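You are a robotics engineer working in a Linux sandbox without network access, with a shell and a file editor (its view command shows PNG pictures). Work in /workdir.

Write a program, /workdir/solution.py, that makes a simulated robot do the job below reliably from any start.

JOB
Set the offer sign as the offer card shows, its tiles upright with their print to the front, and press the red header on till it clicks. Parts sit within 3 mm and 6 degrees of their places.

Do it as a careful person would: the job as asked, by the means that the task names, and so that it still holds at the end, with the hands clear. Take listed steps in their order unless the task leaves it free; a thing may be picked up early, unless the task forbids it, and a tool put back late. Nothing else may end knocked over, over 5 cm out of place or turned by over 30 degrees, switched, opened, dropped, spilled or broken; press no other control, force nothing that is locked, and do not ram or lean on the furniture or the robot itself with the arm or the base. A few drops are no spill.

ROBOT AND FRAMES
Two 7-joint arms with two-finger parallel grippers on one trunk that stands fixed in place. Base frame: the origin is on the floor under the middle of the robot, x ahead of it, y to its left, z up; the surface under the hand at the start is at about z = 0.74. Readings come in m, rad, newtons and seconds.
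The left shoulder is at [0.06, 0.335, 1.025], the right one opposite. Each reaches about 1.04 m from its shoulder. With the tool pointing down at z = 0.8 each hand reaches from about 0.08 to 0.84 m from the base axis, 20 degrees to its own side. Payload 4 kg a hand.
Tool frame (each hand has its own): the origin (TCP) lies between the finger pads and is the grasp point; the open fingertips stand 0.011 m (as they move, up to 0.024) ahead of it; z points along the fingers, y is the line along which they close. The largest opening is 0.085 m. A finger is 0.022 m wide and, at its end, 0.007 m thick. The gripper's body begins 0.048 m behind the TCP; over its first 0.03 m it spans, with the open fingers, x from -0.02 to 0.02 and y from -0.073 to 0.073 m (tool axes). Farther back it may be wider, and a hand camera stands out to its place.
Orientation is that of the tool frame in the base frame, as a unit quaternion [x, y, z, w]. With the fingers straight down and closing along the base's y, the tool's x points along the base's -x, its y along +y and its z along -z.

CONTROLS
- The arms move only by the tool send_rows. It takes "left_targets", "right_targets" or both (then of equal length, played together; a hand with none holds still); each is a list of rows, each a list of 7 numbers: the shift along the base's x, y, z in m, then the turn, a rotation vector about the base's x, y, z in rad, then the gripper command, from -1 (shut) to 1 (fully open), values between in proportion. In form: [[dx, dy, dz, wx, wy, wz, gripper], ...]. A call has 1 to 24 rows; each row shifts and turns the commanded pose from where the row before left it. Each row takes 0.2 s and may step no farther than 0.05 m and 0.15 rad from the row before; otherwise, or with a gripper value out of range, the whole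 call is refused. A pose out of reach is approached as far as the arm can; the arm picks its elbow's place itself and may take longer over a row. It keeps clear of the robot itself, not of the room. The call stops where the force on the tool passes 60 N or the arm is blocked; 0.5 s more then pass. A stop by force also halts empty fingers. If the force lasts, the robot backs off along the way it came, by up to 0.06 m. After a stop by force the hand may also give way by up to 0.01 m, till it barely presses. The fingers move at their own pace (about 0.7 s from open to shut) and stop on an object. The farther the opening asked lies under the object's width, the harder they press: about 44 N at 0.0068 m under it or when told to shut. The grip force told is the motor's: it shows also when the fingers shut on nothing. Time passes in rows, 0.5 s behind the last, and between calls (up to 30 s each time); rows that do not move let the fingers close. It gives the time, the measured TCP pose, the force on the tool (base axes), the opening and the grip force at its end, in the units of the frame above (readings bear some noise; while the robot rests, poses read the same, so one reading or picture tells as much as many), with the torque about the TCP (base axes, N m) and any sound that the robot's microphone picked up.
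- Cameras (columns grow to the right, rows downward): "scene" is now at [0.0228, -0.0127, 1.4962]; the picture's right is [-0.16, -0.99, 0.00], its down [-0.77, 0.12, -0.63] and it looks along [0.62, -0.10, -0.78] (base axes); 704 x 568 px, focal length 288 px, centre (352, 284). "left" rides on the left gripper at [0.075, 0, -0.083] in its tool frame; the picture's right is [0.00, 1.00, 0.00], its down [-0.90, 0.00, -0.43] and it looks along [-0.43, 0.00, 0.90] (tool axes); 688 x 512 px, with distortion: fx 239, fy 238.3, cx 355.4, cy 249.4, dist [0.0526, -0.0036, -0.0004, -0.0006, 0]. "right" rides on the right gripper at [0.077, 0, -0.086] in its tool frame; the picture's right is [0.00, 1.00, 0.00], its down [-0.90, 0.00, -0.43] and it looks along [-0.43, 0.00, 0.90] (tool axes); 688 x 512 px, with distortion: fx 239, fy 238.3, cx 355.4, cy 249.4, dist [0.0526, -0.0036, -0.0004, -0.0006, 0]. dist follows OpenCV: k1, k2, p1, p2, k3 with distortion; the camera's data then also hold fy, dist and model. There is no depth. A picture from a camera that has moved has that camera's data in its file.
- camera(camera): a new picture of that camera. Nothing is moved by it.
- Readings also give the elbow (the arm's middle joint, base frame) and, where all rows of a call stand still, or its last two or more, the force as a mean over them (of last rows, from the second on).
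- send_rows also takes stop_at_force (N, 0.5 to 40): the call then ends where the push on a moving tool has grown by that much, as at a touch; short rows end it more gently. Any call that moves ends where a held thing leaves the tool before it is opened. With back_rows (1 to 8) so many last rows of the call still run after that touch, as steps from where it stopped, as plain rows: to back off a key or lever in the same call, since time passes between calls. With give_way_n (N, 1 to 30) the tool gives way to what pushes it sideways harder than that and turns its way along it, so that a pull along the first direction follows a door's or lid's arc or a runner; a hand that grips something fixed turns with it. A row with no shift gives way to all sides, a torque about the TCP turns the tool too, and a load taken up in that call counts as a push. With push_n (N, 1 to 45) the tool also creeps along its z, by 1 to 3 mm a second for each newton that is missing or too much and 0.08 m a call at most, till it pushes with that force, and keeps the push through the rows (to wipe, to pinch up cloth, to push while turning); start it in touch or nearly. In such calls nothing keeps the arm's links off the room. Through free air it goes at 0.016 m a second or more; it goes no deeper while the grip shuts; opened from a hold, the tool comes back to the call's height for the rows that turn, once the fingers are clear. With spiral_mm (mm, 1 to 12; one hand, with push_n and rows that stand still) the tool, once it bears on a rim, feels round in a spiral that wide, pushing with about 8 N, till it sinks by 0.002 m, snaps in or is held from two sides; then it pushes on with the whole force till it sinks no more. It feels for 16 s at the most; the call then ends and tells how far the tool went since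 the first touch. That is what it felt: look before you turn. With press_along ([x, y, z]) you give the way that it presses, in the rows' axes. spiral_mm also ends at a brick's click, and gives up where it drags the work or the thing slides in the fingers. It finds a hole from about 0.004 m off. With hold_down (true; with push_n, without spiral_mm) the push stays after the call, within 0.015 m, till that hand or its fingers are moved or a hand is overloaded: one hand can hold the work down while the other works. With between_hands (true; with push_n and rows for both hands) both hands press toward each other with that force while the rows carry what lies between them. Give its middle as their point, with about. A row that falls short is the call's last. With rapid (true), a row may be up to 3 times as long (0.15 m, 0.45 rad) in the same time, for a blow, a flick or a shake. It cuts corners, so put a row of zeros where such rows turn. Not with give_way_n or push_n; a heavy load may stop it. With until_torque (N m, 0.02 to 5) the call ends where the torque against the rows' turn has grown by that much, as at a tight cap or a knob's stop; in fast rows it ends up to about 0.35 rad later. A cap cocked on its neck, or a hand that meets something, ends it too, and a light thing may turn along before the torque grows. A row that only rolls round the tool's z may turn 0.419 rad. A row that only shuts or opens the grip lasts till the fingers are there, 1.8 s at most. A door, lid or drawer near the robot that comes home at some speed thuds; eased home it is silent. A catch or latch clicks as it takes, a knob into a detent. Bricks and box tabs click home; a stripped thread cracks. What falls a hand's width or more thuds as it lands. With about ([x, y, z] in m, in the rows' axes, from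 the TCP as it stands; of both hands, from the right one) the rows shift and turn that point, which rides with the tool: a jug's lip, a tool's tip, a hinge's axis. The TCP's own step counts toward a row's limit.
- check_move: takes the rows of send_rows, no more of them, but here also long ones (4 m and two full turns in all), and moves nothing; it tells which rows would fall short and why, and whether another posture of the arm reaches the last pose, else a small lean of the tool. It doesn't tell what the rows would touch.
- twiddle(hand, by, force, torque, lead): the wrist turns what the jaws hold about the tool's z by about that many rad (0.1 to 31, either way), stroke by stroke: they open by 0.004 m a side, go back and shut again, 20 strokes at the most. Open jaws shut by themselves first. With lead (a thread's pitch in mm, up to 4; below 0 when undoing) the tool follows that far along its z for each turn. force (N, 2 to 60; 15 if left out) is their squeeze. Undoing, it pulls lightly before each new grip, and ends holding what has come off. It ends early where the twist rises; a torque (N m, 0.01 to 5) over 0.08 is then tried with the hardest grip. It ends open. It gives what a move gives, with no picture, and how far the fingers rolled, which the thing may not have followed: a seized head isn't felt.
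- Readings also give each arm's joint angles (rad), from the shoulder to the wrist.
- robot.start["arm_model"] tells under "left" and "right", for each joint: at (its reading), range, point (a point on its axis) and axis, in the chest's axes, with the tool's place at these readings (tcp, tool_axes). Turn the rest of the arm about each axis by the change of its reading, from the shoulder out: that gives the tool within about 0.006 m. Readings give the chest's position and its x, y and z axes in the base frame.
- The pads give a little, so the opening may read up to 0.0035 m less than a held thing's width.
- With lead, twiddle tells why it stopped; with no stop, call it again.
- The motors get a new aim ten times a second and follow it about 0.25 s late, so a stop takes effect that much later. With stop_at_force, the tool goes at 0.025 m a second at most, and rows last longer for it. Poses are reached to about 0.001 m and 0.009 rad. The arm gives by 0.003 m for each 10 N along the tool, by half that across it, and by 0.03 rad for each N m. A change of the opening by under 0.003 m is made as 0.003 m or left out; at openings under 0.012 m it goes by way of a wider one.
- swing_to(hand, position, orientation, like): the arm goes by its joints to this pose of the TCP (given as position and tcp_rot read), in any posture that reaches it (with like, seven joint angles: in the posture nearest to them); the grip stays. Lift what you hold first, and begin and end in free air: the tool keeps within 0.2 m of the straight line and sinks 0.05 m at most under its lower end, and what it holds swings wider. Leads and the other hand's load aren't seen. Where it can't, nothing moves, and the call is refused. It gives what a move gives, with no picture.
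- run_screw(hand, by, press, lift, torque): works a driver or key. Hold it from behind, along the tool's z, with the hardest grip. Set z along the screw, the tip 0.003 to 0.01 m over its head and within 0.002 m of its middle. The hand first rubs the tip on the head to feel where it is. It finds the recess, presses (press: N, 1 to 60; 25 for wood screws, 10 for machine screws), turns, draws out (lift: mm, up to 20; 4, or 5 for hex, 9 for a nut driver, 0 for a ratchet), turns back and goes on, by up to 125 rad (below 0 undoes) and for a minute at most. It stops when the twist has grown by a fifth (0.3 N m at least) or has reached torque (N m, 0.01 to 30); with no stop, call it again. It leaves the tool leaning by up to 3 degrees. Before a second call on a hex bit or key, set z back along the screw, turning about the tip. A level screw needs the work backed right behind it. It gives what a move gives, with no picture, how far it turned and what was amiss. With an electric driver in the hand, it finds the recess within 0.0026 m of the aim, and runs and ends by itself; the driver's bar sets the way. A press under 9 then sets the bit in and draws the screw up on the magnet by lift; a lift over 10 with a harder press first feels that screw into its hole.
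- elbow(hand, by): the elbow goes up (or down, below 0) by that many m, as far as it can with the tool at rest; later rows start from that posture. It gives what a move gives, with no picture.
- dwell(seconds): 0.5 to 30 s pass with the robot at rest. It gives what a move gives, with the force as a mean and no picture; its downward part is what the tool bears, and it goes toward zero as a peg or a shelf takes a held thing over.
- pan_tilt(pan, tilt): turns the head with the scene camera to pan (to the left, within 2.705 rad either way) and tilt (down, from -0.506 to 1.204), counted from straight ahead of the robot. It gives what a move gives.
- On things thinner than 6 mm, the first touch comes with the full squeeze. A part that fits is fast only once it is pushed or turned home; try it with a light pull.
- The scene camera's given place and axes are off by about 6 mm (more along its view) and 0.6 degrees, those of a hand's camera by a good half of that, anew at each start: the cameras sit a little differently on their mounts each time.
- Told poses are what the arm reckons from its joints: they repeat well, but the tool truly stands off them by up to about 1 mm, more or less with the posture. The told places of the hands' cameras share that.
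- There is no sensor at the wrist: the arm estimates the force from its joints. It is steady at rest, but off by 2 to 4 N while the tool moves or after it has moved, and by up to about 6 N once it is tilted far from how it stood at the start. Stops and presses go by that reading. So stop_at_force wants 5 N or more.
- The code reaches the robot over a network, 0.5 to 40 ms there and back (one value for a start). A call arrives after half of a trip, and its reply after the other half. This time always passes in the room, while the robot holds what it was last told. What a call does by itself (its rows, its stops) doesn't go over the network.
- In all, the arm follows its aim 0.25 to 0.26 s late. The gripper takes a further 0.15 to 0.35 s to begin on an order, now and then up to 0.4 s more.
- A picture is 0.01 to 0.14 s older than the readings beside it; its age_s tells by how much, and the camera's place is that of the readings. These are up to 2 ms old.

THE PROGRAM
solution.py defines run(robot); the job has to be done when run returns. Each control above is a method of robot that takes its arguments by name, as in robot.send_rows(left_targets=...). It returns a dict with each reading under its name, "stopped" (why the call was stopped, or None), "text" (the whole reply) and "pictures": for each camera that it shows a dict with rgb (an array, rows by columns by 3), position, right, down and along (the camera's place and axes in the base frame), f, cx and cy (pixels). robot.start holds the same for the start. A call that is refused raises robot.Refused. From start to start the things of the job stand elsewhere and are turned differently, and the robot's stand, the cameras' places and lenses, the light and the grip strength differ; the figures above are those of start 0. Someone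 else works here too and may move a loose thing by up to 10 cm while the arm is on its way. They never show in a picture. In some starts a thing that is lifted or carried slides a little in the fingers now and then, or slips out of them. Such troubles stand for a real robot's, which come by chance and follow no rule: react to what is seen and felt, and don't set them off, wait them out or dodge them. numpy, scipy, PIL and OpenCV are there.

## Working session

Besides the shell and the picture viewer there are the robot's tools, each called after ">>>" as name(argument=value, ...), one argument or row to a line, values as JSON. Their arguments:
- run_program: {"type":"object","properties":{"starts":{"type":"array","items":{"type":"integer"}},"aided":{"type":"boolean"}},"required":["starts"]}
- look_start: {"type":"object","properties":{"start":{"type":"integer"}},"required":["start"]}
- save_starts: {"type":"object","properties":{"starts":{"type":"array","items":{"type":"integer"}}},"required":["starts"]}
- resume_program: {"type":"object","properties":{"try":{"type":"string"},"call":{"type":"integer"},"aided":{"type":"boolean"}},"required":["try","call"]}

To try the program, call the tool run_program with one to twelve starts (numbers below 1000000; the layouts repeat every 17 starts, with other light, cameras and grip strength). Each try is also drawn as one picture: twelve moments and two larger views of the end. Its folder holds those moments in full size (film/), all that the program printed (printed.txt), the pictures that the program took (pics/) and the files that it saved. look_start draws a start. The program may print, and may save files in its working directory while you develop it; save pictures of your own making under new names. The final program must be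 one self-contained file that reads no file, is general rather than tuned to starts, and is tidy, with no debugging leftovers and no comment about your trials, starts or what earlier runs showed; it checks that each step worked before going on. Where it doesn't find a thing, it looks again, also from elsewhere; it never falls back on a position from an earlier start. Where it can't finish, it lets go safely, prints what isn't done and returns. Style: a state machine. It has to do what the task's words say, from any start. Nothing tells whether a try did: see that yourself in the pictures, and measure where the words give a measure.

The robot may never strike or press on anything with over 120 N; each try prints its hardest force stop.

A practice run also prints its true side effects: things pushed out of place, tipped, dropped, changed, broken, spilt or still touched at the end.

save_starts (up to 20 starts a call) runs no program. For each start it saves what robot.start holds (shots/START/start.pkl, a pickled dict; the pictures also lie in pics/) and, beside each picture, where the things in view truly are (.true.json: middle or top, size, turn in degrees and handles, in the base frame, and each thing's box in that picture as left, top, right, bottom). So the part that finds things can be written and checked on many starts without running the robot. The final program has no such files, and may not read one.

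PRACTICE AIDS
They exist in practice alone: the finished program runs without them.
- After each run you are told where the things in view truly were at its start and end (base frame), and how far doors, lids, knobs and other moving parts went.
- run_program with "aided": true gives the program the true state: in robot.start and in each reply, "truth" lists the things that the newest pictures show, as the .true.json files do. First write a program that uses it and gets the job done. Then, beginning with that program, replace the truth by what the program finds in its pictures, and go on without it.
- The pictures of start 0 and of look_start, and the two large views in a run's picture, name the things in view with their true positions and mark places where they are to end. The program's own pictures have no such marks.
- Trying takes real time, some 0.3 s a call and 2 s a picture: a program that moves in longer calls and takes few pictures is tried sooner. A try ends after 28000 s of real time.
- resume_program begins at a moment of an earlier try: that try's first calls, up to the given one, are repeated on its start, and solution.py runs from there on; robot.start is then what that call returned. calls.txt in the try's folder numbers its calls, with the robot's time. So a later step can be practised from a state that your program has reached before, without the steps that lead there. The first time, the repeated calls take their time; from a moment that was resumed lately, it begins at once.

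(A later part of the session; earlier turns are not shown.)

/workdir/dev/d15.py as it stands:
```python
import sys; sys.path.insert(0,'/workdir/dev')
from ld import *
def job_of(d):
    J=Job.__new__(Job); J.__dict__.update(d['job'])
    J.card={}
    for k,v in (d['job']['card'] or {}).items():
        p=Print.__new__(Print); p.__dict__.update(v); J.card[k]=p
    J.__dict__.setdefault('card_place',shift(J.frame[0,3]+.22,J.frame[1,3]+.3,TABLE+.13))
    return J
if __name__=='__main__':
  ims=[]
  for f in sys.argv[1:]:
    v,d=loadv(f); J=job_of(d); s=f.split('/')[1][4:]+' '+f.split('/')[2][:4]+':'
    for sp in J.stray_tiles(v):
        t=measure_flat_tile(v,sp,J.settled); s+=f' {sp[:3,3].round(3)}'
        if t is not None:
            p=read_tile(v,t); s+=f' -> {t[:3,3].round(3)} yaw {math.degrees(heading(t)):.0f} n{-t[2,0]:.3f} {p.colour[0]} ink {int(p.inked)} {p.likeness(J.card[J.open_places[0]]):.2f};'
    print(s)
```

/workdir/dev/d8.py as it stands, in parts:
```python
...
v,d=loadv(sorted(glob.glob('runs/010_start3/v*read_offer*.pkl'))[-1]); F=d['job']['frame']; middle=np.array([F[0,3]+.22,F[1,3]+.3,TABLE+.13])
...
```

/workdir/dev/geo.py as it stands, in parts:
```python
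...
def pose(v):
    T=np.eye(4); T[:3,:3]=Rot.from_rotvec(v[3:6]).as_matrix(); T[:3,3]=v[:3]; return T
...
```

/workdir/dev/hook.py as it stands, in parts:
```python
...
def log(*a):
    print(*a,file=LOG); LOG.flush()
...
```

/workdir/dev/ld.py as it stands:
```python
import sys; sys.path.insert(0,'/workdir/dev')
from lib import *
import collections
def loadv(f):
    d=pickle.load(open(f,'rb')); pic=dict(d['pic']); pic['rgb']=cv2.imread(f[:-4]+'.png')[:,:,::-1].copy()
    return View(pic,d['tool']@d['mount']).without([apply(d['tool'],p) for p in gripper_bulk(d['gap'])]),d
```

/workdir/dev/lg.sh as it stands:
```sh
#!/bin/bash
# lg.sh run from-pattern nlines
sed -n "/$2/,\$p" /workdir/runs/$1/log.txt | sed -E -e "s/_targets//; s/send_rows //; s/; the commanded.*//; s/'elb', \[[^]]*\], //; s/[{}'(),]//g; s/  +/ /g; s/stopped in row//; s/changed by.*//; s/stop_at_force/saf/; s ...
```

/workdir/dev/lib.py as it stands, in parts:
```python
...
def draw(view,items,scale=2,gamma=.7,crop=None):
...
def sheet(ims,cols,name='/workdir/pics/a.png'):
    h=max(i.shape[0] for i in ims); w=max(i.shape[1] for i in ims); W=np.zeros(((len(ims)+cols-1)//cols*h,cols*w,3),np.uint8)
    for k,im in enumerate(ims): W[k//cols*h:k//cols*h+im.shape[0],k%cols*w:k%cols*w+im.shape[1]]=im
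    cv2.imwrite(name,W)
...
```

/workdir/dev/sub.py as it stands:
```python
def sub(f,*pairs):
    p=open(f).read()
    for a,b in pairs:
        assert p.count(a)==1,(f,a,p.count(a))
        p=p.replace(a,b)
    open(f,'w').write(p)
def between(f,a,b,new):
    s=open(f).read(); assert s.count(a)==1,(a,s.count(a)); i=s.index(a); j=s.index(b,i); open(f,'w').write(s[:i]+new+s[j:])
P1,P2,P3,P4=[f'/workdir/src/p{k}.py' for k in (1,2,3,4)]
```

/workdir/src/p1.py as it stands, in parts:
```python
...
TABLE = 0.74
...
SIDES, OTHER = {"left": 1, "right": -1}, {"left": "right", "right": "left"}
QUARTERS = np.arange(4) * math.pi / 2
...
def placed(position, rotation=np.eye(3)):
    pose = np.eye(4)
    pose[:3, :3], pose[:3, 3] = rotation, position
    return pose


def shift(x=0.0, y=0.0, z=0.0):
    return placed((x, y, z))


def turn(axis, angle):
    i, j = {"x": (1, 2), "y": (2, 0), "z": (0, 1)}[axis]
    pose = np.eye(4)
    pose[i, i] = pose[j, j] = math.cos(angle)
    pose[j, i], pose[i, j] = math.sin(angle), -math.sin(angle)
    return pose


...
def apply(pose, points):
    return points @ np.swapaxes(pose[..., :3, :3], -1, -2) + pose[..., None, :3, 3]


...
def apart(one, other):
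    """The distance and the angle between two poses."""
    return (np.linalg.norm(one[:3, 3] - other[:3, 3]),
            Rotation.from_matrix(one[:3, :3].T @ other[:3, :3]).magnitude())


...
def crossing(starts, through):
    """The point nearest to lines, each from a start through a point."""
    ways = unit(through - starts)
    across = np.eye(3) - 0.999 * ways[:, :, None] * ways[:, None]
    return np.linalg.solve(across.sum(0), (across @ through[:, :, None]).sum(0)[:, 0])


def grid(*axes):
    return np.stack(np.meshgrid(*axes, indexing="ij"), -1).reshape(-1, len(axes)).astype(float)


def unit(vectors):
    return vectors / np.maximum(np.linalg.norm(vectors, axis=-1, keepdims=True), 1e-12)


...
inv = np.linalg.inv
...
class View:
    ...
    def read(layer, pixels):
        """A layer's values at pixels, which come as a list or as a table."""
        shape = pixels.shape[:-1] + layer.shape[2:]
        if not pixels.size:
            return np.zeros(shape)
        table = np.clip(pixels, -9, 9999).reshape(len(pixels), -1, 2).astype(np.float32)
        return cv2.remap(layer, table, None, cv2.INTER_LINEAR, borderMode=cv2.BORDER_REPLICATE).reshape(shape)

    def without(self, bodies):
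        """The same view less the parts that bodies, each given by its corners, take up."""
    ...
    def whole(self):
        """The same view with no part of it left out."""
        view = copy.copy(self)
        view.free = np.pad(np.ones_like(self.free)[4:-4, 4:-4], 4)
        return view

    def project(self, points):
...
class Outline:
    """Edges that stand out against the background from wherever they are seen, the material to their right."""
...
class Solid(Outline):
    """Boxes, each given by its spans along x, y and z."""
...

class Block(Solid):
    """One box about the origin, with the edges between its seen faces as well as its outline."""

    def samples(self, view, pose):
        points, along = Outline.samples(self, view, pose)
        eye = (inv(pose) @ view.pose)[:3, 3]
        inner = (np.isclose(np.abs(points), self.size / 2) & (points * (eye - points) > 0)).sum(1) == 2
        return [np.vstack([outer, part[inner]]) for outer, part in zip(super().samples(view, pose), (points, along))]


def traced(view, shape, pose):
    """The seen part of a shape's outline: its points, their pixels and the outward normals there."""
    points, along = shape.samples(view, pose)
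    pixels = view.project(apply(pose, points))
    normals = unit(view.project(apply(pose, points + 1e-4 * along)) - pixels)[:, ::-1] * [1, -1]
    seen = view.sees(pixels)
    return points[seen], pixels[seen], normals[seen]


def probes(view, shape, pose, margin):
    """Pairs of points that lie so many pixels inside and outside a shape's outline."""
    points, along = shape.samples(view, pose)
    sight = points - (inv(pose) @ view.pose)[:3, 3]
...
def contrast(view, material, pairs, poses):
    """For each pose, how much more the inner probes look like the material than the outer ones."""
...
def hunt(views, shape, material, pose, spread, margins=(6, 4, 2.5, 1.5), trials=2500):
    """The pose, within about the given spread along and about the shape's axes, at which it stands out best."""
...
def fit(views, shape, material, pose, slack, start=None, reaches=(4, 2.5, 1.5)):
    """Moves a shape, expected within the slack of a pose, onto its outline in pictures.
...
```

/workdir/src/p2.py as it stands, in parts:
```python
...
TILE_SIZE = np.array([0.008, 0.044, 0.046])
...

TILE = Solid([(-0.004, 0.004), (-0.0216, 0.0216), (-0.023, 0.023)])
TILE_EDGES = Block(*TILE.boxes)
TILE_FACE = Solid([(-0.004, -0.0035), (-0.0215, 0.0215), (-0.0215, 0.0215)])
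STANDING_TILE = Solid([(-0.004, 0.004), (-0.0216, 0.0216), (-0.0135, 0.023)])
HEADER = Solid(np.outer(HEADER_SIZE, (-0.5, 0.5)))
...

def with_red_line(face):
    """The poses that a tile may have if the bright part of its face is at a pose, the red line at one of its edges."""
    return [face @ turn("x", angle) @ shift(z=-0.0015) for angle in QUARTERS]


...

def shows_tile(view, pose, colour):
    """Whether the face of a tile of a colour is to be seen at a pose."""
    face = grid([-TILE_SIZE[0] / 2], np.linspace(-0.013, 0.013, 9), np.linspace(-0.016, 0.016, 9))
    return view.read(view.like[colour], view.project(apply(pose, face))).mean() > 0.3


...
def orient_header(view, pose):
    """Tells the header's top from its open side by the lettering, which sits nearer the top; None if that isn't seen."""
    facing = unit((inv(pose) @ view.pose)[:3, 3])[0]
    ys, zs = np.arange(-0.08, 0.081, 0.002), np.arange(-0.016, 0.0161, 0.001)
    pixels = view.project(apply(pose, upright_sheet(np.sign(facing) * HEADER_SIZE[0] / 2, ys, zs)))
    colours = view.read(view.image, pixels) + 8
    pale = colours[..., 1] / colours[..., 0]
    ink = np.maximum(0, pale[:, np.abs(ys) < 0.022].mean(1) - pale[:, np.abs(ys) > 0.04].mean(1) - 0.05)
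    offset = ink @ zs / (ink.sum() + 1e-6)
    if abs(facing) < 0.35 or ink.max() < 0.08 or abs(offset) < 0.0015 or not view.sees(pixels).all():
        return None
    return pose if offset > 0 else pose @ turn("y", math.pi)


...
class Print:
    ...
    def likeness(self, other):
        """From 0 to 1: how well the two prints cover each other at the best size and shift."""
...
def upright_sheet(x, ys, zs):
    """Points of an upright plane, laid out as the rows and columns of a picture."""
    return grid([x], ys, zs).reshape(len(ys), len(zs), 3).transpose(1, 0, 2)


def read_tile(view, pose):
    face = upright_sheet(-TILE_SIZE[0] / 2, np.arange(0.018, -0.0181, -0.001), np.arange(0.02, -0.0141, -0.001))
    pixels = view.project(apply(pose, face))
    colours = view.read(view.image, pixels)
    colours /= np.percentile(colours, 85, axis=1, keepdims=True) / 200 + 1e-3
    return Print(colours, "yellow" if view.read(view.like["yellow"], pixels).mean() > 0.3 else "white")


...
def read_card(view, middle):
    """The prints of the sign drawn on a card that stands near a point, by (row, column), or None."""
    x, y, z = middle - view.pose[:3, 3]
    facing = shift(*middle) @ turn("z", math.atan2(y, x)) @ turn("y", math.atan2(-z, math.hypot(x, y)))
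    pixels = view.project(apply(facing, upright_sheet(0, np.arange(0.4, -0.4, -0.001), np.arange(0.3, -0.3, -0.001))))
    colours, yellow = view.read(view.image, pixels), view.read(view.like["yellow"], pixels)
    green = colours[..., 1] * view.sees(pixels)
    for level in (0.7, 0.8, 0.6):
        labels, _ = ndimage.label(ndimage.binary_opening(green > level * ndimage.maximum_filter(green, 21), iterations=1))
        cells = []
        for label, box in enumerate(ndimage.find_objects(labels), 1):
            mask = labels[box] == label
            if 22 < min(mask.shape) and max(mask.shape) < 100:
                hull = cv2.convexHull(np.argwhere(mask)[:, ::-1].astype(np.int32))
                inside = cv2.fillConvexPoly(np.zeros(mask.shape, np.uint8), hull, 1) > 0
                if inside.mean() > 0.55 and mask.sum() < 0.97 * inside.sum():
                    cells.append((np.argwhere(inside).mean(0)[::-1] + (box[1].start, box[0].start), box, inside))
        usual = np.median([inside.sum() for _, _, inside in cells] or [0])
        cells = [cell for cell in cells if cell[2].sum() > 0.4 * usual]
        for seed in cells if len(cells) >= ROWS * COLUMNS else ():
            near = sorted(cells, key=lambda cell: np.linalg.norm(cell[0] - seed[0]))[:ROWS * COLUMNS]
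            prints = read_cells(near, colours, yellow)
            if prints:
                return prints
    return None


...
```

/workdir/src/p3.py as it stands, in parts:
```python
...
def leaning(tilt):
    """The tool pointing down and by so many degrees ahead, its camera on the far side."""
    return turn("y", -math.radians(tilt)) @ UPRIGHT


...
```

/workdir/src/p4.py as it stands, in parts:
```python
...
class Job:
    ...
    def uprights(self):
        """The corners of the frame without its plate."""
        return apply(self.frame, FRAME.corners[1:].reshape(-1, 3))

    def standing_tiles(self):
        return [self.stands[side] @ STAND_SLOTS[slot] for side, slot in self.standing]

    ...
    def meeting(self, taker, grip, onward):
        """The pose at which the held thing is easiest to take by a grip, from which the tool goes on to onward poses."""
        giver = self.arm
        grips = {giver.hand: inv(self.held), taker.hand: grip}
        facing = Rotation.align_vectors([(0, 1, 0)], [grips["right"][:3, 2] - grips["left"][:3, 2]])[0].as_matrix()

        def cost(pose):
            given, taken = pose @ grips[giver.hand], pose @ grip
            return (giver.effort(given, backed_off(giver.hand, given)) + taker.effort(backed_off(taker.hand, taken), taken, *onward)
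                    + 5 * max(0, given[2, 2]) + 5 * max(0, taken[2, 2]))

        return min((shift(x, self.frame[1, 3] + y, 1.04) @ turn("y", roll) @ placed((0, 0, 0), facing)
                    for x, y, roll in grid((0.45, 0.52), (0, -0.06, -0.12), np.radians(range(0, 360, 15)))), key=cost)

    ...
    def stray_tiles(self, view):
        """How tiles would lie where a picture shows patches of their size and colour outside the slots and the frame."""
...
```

View /workdir/pics/a.png

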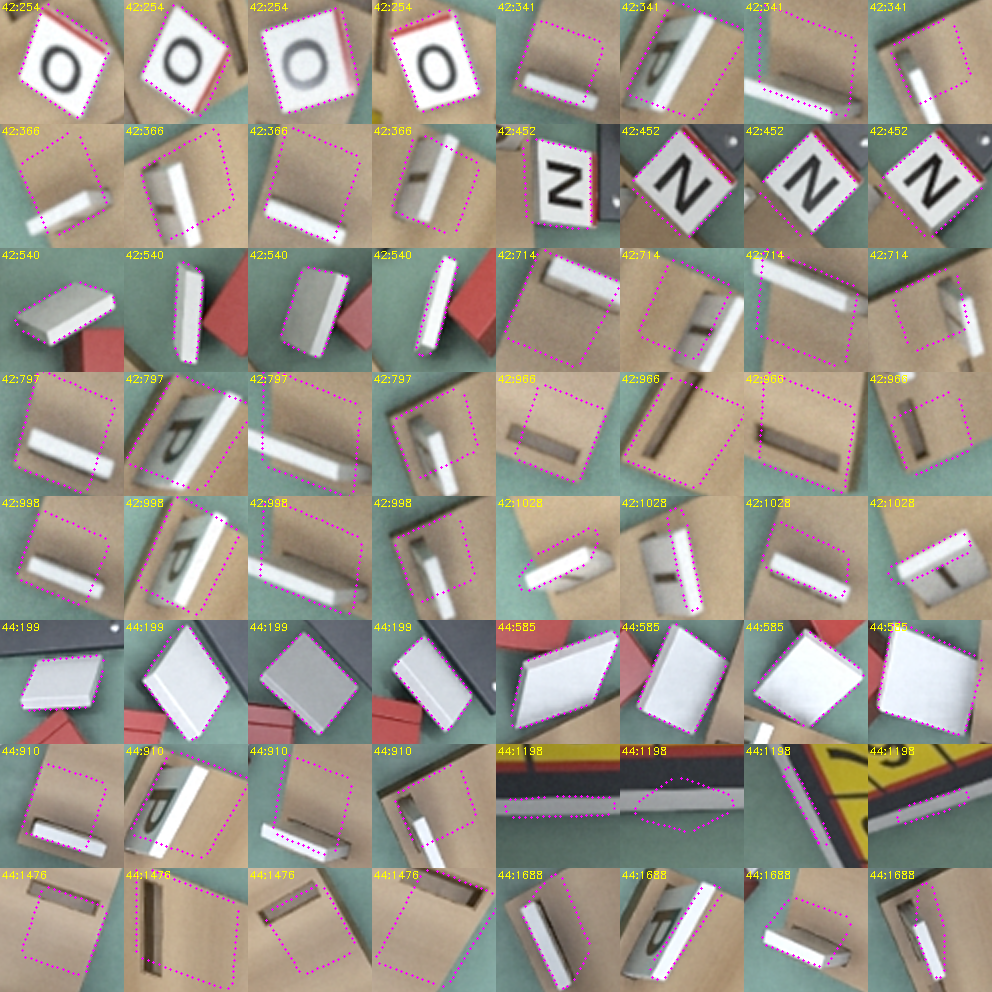

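```bash
cd /workdir && dev/lg.sh 031_start44 "STATE pick_dropped_tile after call 278" 32 | cut -c1-120 | grep -vE "swing|#28[0-1]"; cat > dev/d35.py <<'E'
import sys; sys.path.insert(0,'/workdir/dev')
from d15 import *
ims=[]
for a in sys.argv[1:]:
    f=glob.glob('runs/'+a+'*.pkl')[0]; v,d=loadv(f); J=job_of(d)
    e=J.dropped if 'pick_dr' in f else d['job']['arms'][d['job']['arm']]['aim']@J.held
    ims+=[draw(v.whole(),[(TILE,e)],2,.7,(330,300))]
sheet(ims,3)
E
ls runs/031_start44/v2[89]*.pkl; python3 dev/d35.py 031_start44/v285 031_start44/v295 031_start44/v297
```

```text
STATE pick_dropped_tile after call 278 t 507.7 open 6
 #282 left: 7 t 522.9 l [0.3455 -0.1423 0.8282] F [-1.5 -1.8 -0.9] gap 0.0608 [0.0 0.9 0.5] 
 #283 look v283_pick_dropped_tile_l
 fit TILE any 0.88 [-5. -1.8 0.4 2.3 -0. 2.7] at [ 0.3458 -0.1438 0.749 ]
 #284 left: 8 saf: 10 t 526.3 l [0.3455 -0.1437 0.7626] F [-1.6 -0.1 -1.8] gap 0.0608 [0.0 0.8 0.5] 
 #285 look v285_pick_dropped_tile_l
 fit TILE any 0.75 [-2.9 -0.1 -0.2 0. 0.8 0.9] at [ 0.3456 -0.1439 0.7469]
 #286 left: 1 t 528.0 l [0.3455 -0.1437 0.7629] F [-1.4 0.1 -1.6] gap 0.044 [0.0 0.8 0.5] 
 #287 left: 8 t 530.1 l [0.3461 -0.1436 0.8284] F [-1.2 -2.2 -1.9] gap 0.044 [0.0 0.9 0.5] 
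STATE turn_tile after call 287 t 530.1 open 6
 #288 left: 7 t 532.2 l [0.3453 -0.1436 1.0503] F [-0.6 -1.6 -1.5] gap 0.044 [0.0 1.5 0.5] 
 #290 left: 2 t 541.2 l [0.4499 -0.0014 1.0405] F [-0.5 -0.4 0.8] gap 0.044 [-1.6 1.5 -0.6] 
 #292 right: 2 t 548.2 r [0.4501 -0.2991 1.0399] F [3.6 -3.3 -0.1] gap 0.0668 [-1.0 1.8 0.8] 
 #293 left: 3 t 549.3 l [0.4499 -0.1016 1.04] F [-1.5 1.3 -0.5] gap 0.044 [-1.8 1.4 -0.6] 
 #294 right: 3 t 550.4 r [0.4505 -0.2186 1.0396] F [2.4 -3.5 -0.8] gap 0.0668 [-1.1 1.6 0.8] 
 #295 look v295_turn_tile_r
 fit TILE any 0.88 [ 8.2 2.7 -0.8 -2.5 0.2 30. ] at [ 0.4513 -0.1287 1.0423]
 #296 right: 7 saf: 10 t 553.0 r [0.4519 -0.1864 1.0441] F [2.8 -2.5 -1.5] gap 0.0668 [-1.1 1.6 0.8] 
 #297 look v297_turn_tile_r
 fit TILE any 0.76 [ -0.7 0.4 0.6 -5.5 -4.3 133. ] at [ 0.4508 -0.128 1.0429]
 #298 right: 6 saf: 10 t 555.6 r [0.4514 -0.1461 1.0454] F [1.9 -3.3 -0.4] gap 0.0668 [-1.1 1.5 0.7] 
 #299 right: 1 t 557.3 r [0.4507 -0.147 1.0447] F [1.9 -6.4 -1.4] gap 0.0 [-1.1 1.5 0.7] 
 #300 right: 1 t 558.8 r [0.4517 -0.1458 1.045] F [4.0 -2.6 -0.6] gap 0.0633 [-1.1 1.5 0.7] 
 #301 right: 6 t 560.7 r [0.4548 -0.3053 1.0583] F [4.8 -3.3 -2.1] gap 0.0633 [-0.9 1.8 0.6] 
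STATE recover after call 301 t 560.7 open 6
 #303 right: 2 t 567.3 r [0.4502 -0.4002 1.0799] F [-1.2 -1.5 -0.1] gap 0.0633 [-0.0 0.9 0.2] 
runs/031_start44/v283_pick_dropped_tile_l.pkl
runs/031_start44/v285_pick_dropped_tile_l.pkl
runs/031_start44/v295_turn_tile_r.pkl
runs/031_start44/v297_turn_tile_r.pkl
```

View /workdir/pics/a.png

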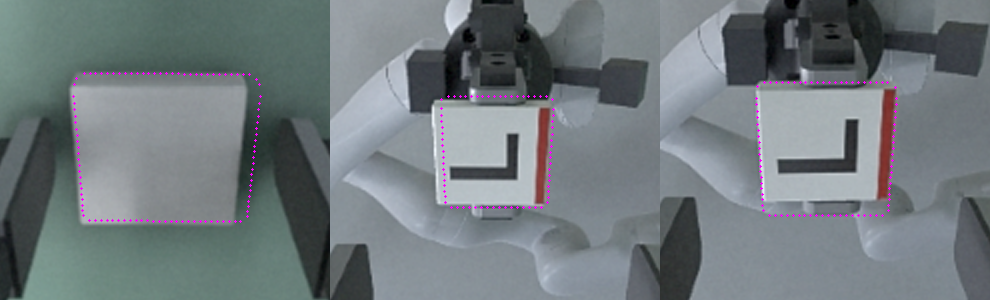

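```bash
cd /workdir && cp -r src dev/src_031 && cat > dev/d36.py <<'E'
import sys; sys.path.insert(0,'/workdir/dev')
from d15 import *
num=lambda f:int(os.path.basename(f)[1:].split('_')[0])
groups=[]
for run in sorted(glob.glob('runs/031_*'))+['runs/025_start38','runs/026_start40','runs/030_start40','runs/027_start42']:
    fs=sorted(glob.glob(run+'/v*find_dropped*.pkl'),key=num); spots=[]; cur=None
    for f in fs:
        v,d=loadv(f); J=job_of(d); eye=v.pose[:3,3]
        if apart(d['tool'],placed(d['tool'][:3,3],leaning(25)[:3,:3]))[1]<.02:
            spots=J.stray_tiles(v); cur=None; continue
        def idx(sp):
            s=SIDES[d['hand']]
            for k,(b,a) in enumerate(((0.1, 0.1), (0.1, -0.1), (0, 0), (0.16, 0), (0, 0.16), (0, -0.16))):
                if np.hypot(min(sp[0,3]-b,.72)-eye[0],sp[1,3]+a*s-eye[1])<.004: return k
        if cur is not None and idx(cur['spot']) is not None and idx(cur['spot'])>=cur['k']: cur['k']=idx(cur['spot']); cur['files'].append(f); continue
        m=[(idx(sp),k) for k,sp in enumerate(spots) if idx(sp) is not None]
        if not m: cur=None; print('?',end=''); continue
        k,j=min(m); cur={'spot':spots[j],'k':k,'files':[f]}; groups.append(cur)
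pickle.dump(groups,open('dev/groups.pkl','wb')); print(len(groups),collections.Counter(len(g['files']) for g in groups))
v,d=loadv('runs/027_start42/v399_insert_tile_l.pkl'); J=job_of(d); T=d['tool']@J.held
zs=np.arange(-.026,-.015,.0005); c=v.read(v.image,v.project(apply(T,upright_sheet(-.004,np.linspace(-.01,.01,9),zs)))).mean(1)
for z,k in zip(zs,c): print(round(z*1000,1),k.round(),end='; ')
E
time python3 dev/d36.py
```

```text
160 Counter({4: 78, 6: 75, 5: 6, 2: 1})
-26.0 [19. 20. 19.]; -25.5 [19. 20. 19.]; -25.0 [19. 19. 18.]; -24.5 [18. 19. 18.]; -24.0 [18. 18. 16.]; -23.5 [19. 16. 15.]; -23.0 [21. 13. 12.]; -22.5 [34. 15. 12.]; -22.0 [56. 23. 18.]; -21.5 [82. 32. 26.]; -21.0 [95. 31. 24.]; -20.5 [101.  29.  21.]; -20.0 [103.  26.  19.]; -19.5 [102.  25.  18.]; -19.0 [94. 25. 18.]; -18.5 [94. 37. 32.]; -18.0 [108.  68.  65.]; -17.5 [146. 124. 122.]; -17.0 [157. 149. 147.]; -16.5 [151. 152. 150.]; -16.0 [147. 151. 149.]; -15.5 [146. 151. 150.]; 
real	0m39.582s
user	0m37.400s
sys	0m1.944s
```

```bash
cd /workdir && cat > dev/e16.py <<'E'
import sys; sys.path.insert(0,'/workdir/dev')
from sub import *
between(P1,'class Block(Solid):','def traced(','''class Block(Solid):
    """One box about the origin. Beside its outline, the edges between its seen faces count, and marks on its front."""

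    def __init__(self, box, *marks):
        super().__init__(box)
        self.marks = [Outline([mark]) for mark in marks]

    def samples(self, view, pose):
        points, along = Outline.samples(self, view, pose)
        eye = (inv(pose) @ view.pose)[:3, 3]
        inner = (np.isclose(np.abs(points), self.size / 2) & (points * (eye - points) > 0)).sum(1) == 2
        parts = [super().samples(view, pose), (points[inner], along[inner])]
        parts += [mark.samples(view, pose) for mark in self.marks if facing(view, pose) > 0.25]
        return [np.vstack(part) for part in zip(*parts)]


def facing(view, pose):
    """How squarely a picture shows a thing's front, from 1 down to -1 for its back."""
    return -unit((inv(pose) @ view.pose)[:3, 3])[0]


''')
sub(P2,('''TILE = Solid([(-0.004, 0.004), (-0.0216, 0.0216), (-0.023, 0.023)])
TILE_EDGES = Block(*TILE.boxes)
''','''TILE = Solid([(-0.004, 0.004), (-0.0216, 0.0216), (-0.023, 0.023)])
PLAIN_TILE = Block(*TILE.boxes)
MARKED_TILE = Block(*TILE.boxes, [(-0.004, -0.0216, -0.019), (-0.004, 0.0216, -0.019)])
'''),
('''    facing = unit((inv(pose) @ view.pose)[:3, 3])[0]
    ys''','''    side = -facing(view, pose)
    ys'''),('np.sign(facing)','np.sign(side)'),('abs(facing) <','abs(side) <'),
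('    facing = shift(*middle)','    sheet = shift(*middle)'),('apply(facing, upright','apply(sheet, upright'))
s=open(P2).read().replace('TILE_EDGES','MARKED_TILE'); open(P2,'w').write(s)
sub(P4,('        facing = Rotation.align','        opposed = Rotation.align'),('placed((0, 0, 0), facing)','placed((0, 0, 0), opposed)'))
between(P2,'def with_red_line(','def shows_tile(','''def tile_guesses(views, spots, settle):
    """Rough poses, flat and leaning, of a tile that pictures show at spots; its faces and edges aren't told apart."""
    for view, spot in zip(views[:2], spots):
        face = hunt([view], TILE_FACE, "tile", spot, (0, 0.012, 0.012, 0.8, 0, 0), (4, 3, 2, 2))
        yield hunt(views, TILE, "tile", settle(TILE, face), (0, 0.006, 0.006, 0.1, 0, 0), (2, 2, 1.5), 700)
    middle = crossing(np.array([view.pose[:3, 3] for view in views]), np.array(spots)[:, :3, 3])
    angles = np.radians(grid(range(0, 360, 15), range(0, 91, 10), range(-45, 45, 15)))
    poses = np.array([placed(middle, axes) for axes in Rotation.from_euler("ZYX", angles).as_matrix()])
    rim = np.array([(0, y, z) for y, z in grid(range(-2, 3), range(-2, 3)) / 2 if max(abs(y), abs(z)) == 1])
    scores = sum(contrast(view, "tile", np.array([0.016 * rim, 0.03 * rim]), poses) for view in views)
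    for pose in poses[np.argsort(-scores)[:40:10]]:
        yield hunt(views, TILE, "tile", pose, (0.01, 0.01, 0.01, 0.4, 0.4, 0.4), (4, 3, 2, 2), 1500)


def orient_tile(views, pose):
    """Tells a tile's front and bottom by the print and the red line; gives the shape to look for, and its pose.

    Where no red line is seen, the face that shows best is taken for the back unless it has a print."""
    zs, lines = np.arange(-0.032, -0.0095, 0.001), [(0.12, None)]
    band = upright_sheet(-TILE_SIZE[0] / 2, np.linspace(-0.015, 0.015, 11), zs)
    for view in views:
        face = pose if facing(view, pose) > 0 else pose @ turn("z", math.pi)
        if facing(view, face) > 0.3 and read_tile(view, face).inked:
            for turned in (face @ turn("x", angle) for angle in QUARTERS):
                colours = view.read(view.image, view.project(apply(turned, band))) + 8
                red = np.median(np.log(colours[..., 0] / colours[..., 1]), 1)
                ridge = red[4:-4] - np.maximum(red[:-8], red[8:])
                lines.append((ridge.max(), turned @ shift(z=(zs[4 + ridge.argmax()] + 0.021) / 2)))
    marked = max(lines, key=lambda line: line[0])[1]
    if marked is not None:
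        return MARKED_TILE, marked
    view = max(views, key=lambda view: abs(facing(view, pose)))
    face = pose if facing(view, pose) > 0 else pose @ turn("z", math.pi)
    return PLAIN_TILE, face if read_tile(view, face).inked else face @ turn("z", math.pi)


def measure_loose_tile(views, spots, settle):
    """The shape and the exact pose of a tile that rests in any way where pictures show it, and how well it shows."""
    found = []
    for guess in tile_guesses(views, spots, settle):
        shape, guess = orient_tile(views, guess)
        pose, share = fit(views, shape, "any", guess, (0.003, 0.002, 0.002, 0.1, 0.1, 0.1), reaches=(3, 2, 1.5))
        found.append((share, shape, pose))
        if apart(pose, settle(TILE, pose))[1] < 0.35:
            pose, share = fit(views, shape, "any", settle(TILE, pose), (0.001, 0.002, 0.002, 0.04, 0.005, 0.005), reaches=(3, 2, 1.5))
            found.append((share + 0.15, shape, settle(TILE, pose)))
    return max(found, key=lambda seen: seen[0])


def colour_share(view, pose, colour):
    """How much of a tile at a pose has a colour in a picture."""
    points = grid((-0.002, 0.002), np.linspace(-0.018, 0.018, 9), np.linspace(-0.018, 0.018, 9))
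    return view.read(view.like[colour], view.project(apply(pose, points))).mean()


''')
E
python3 dev/e16.py; cat > dev/d37.py <<'E'
import sys; sys.path.insert(0,'/workdir/dev')
from d15 import *
from multiprocessing import Pool
groups=pickle.load(open('dev/groups.pkl','rb'))
def gather(g):
    views,spots=[],[]
    for f in g['files']:
        v,d=loadv(f); J=job_of(d)
        near=min(J.stray_tiles(v),key=lambda n:apart(n,g['spot'])[0],default=None)
        if near is not None and apart(near,g['spot'])[0]<.04:
            views.append(v.without([J.uprights()]*int(v.pose[0,3]<J.frame[0,3]<near[0,3]))); spots.append(near)
        if len(views)==4: break
    return J,views,spots
def work(k):
    g=groups[k]; J,views,spots=gather(g)
    if not views: return None
    share,shape,pose=measure_loose_tile(views,spots,J.settled); col=J.card[J.open_places[0]].colour
    lk=[read_tile(v,pose).likeness(J.card[J.open_places[0]]) for v in views if facing(v,pose)>.5]
    ims=[]
    for v in views[:2]:
        im=draw(v,[(shape,pose)],2,.8); x,y=np.clip((v.project(pose[None,:3,3])[0]*2).astype(int),50,[1376-50,1024-50]); ims.append(im[y-50:y+50,x-50:x+50].copy())
    return dict(k=k,n=len(views),share=share,marked=shape is MARKED_TILE,pose=pose,col=[colour_share(v,pose,col) for v in views],c=col,lk=max(lk,default=-1),ims=ims,
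       slot=min([apart(pose,t)[0] for t in J.standing_tiles()]),low=apply(pose,TILE.corners[0])[:,2].min()-TABLE,name=g['files'][0][5:22])
if __name__=='__main__':
    cv2.setNumThreads(1)
    with Pool(2) as p: R=[r for r in p.map(work,range(len(groups)),1) if r]
    pickle.dump(R,open('dev/d37.pkl','wb')); print(len(R))
E
export OMP_NUM_THREADS=1 OPENBLAS_NUM_THREADS=1; time python3 dev/d37.py; cat > dev/d38.py <<'E'
import sys; sys.path.insert(0,'/workdir/dev')
from lib import *
R=pickle.load(open('dev/d37.pkl','rb'))
sel=[r for r in R if eval(sys.argv[1])]; sel.sort(key=lambda r:-r['share']); print(len(sel)); ims=[]
for r in sel[:60]:
    im=np.hstack((r['ims']*2)[:2]); t=math.degrees(math.acos(-r['pose'][2,0]))
    cv2.putText(im,f"{r['k']} n{r['n']} s{r['share']:.2f} {r['c'][0]}{np.median(r['col']):.2f}",(1,10),0,.4,(0,255,255)); cv2.putText(im,f"{'M' if r['marked'] else 'p'} t{t:.0f} l{r['lk']:.2f} z{r['low']*1000:.0f} d{r['slot']*1000:.0f}",(1,96),0,.4,(0,255,255)); ims.append(im)
sheet(ims,6)
E
python3 dev/d38.py "r['share']>0.85"
```

```text
112
76
real	1m20.391s
user	2m34.613s
sys	0m3.382s
Traceback (most recent call last):
  File "/workdir/dev/d38.py", line 6, in <module>
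    im=np.hstack((r['ims']*2)[:2]); t=math.degrees(math.acos(-r['pose'][2,0]))
                                                   ~~~~~~~~~^^^^^^^^^^^^^^^^^
ValueError: math domain error
```

View /workdir/pics/a.png

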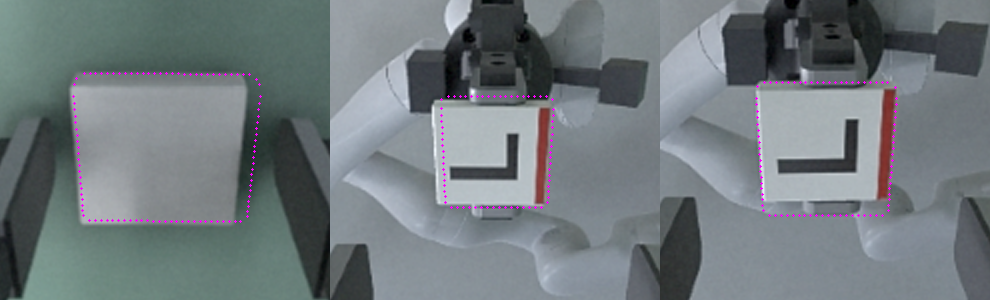

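```bash
cd /workdir && sed -i "s/math.acos(-r\['pose'\]\[2,0\])/math.acos(np.clip(-r['pose'][2,0],-1,1))/" dev/d38.py && python3 dev/d38.py "r['share']<0.99"
```

```text
85
```

View /workdir/pics/a.png

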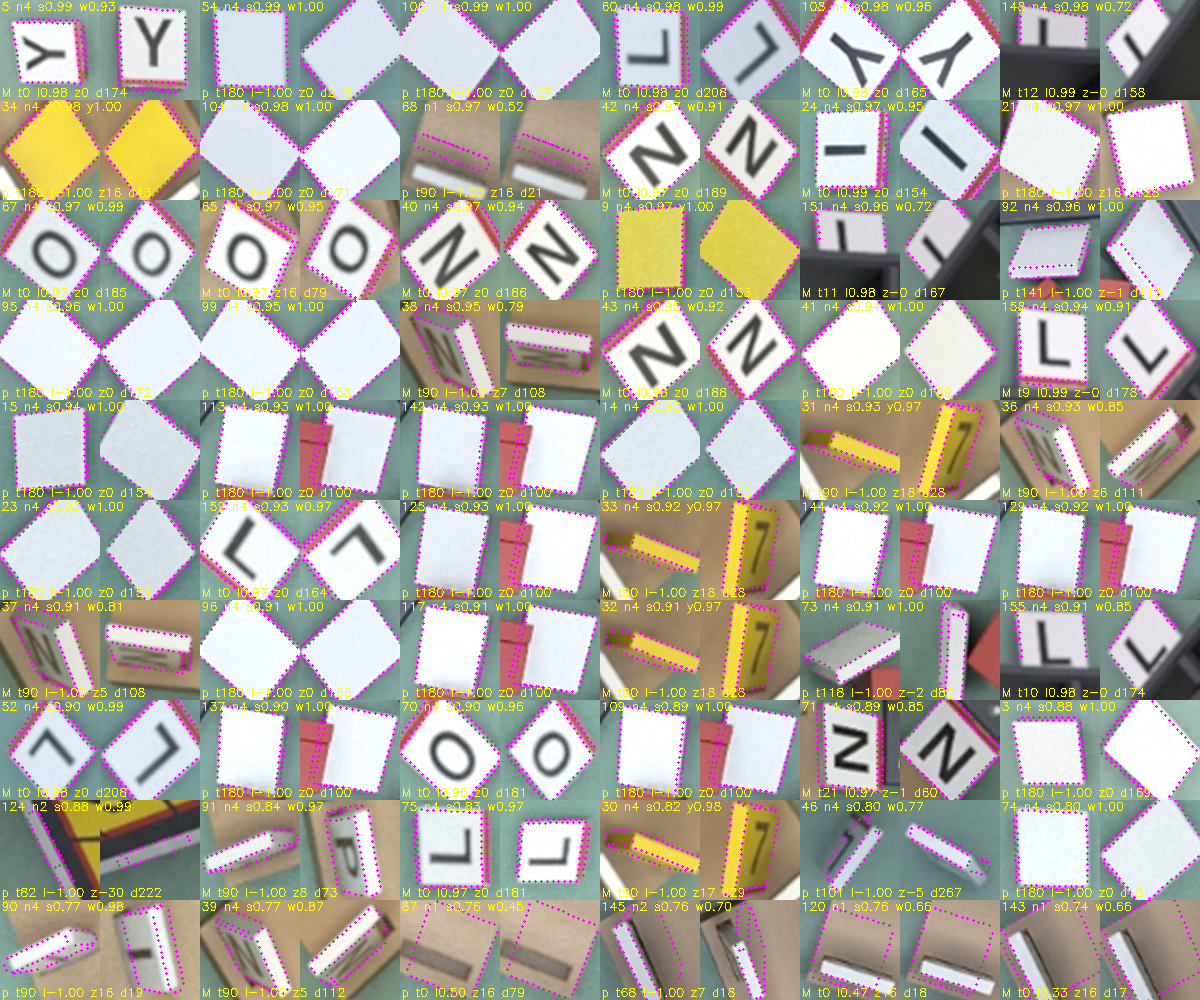

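```bash
cd /workdir && python3 dev/d38.py "r['share']<0.75"
```

```text
26
```

View /workdir/pics/a.png

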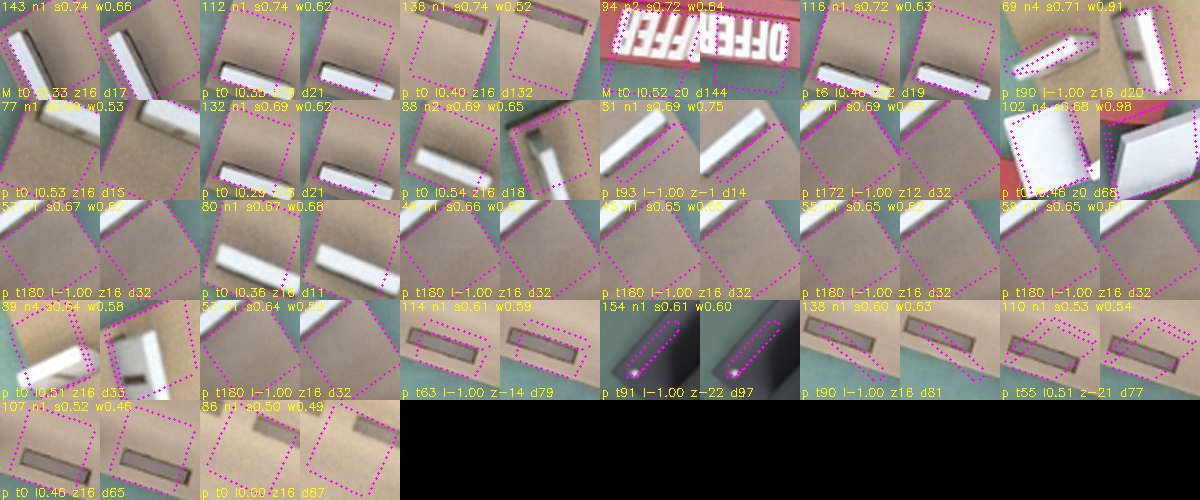

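```bash
cd /workdir && cat > dev/d39.py <<'E'
import sys; sys.path.insert(0,'/workdir/dev')
from d37 import *
for k in map(int,sys.argv[1:]):
  J,views,spots=gather(groups[k]); print(k)
  for g in tile_guesses(views,spots,J.settled):
    shape,g2=orient_tile(views,g); p,s=fit(views,shape,'any',g2,(0.003,0.002,0.002,.1,.1,.1),reaches=(3,2,1.5))
    h=hunt(views,shape,'any',g2,(0.004,0.004,0.004,.15,.15,.15),(2,1.5,1),1500); p2,s2=fit(views,shape,'any',h,(0.003,0.002,0.002,.1,.1,.1),reaches=(2.5,1.5))
    print(shape is MARKED_TILE,g[:3,3],-g[:3,0].round(2),round(s,2),-p[:3,0].round(2),round(s2,2),-p2[:3,0].round(2),p2[:3,3])
E
python3 dev/d39.py 102 46 39
```

```text
102
False [ 0.5467 -0.1755  0.744 ] [ 0. -0.  1.] 0.57 [-0.13 -0.3   0.95] 0.63 [-0.09 -0.29  0.95] [ 0.5413 -0.175   0.7494]
False [ 0.546  -0.1777  0.7515] [0.1  0.29 0.95] 0.49 [-0.02  0.26  0.96] 0.49 [-0.15  0.24  0.96] [ 0.5456 -0.1777  0.7522]
False [ 0.5416 -0.1794  0.7588] [-0.29 -0.65  0.7 ] 0.63 [ 0.34  0.63 -0.7 ] 0.66 [ 0.4   0.57 -0.72] [ 0.5414 -0.1786  0.7571]
False [ 0.5418 -0.1788  0.7581] [-0.37 -0.65  0.67] 0.68 [ 0.4   0.58 -0.71] 0.66 [ 0.4   0.57 -0.72] [ 0.5414 -0.1785  0.7572]
False [ 0.5417 -0.1795  0.7565] [-0.33 -0.55  0.77] 0.66 [ 0.36  0.53 -0.77] 0.65 [ 0.39  0.56 -0.73] [ 0.5416 -0.1792  0.7554]
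False [ 0.5421 -0.1794  0.7586] [-0.33 -0.62  0.71] 0.67 [ 0.4   0.58 -0.71] 0.67 [ 0.4   0.57 -0.72] [ 0.5414 -0.1785  0.7572]
46
True [0.7884 0.3912 0.744 ] [ 0. -0.  1.] 0.34 [-0.02 -0.16  0.99] 0.32 [-0.   -0.21  0.98] [0.7893 0.3899 0.7447]
False [0.7967 0.3933 0.744 ] [ 0. -0.  1.] 0.21 [0.09 0.01 1.  ] 0.32 [ 0.16 -0.13  0.98] [0.7956 0.3888 0.7369]
False [0.7926 0.3892 0.7633] [-0.88  0.45 -0.15] 0.76 [-0.86  0.47 -0.19] 0.76 [-0.86  0.47 -0.19] [0.7944 0.3882 0.7595]
False [0.7919 0.3895 0.7663] [-0.86  0.48 -0.16] 0.8 [-0.86  0.47 -0.19] 0.76 [-0.86  0.46 -0.24] [0.7957 0.3887 0.7598]
False [0.7921 0.3886 0.7642] [ 0.84 -0.52  0.15] 0.8 [-0.86  0.47 -0.18] 0.77 [-0.86  0.47 -0.23] [0.7947 0.3875 0.7602]
False [0.7961 0.3949 0.7638] [ 0.88 -0.43  0.19] 0.71 [-0.87  0.46 -0.19] 0.71 [-0.87  0.46 -0.19] [0.797  0.3937 0.7608]
39
True [0.5857 0.3294 0.76  ] [ 0. -0.  1.] 0.37 [0.04 0.01 1.  ] 0.39 [0.12 0.06 0.99] [0.5914 0.3311 0.7551]
True [0.5868 0.3288 0.76  ] [ 0. -0.  1.] 0.39 [0.08 0.06 1.  ] 0.44 [0.17 0.1  0.98] [0.5904 0.3296 0.7551]
True [0.5873 0.3254 0.7784] [-0.99  0.12 -0.05] 0.77 [-1.   0.1  0. ] 0.84 [-1.    0.08  0.01] [0.5874 0.3241 0.7708]
False [0.589  0.32   0.7856] [ 0.89 -0.17  0.41] 0.54 [ 0.91 -0.14  0.38] 0.49 [ 0.91 -0.16  0.37] [0.5889 0.3224 0.7855]
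False [0.5915 0.3238 0.7812] [ 0.91 -0.12  0.39] 0.5 [ 0.91 -0.17  0.38] 0.51 [ 0.92 -0.16  0.36] [0.595  0.3257 0.7751]
True [0.5879 0.3255 0.774 ] [-1.    0.08 -0.  ] 0.71 [-1.    0.09  0.01] 0.83 [-1.    0.08  0.01] [0.5874 0.3244 0.7708]
```

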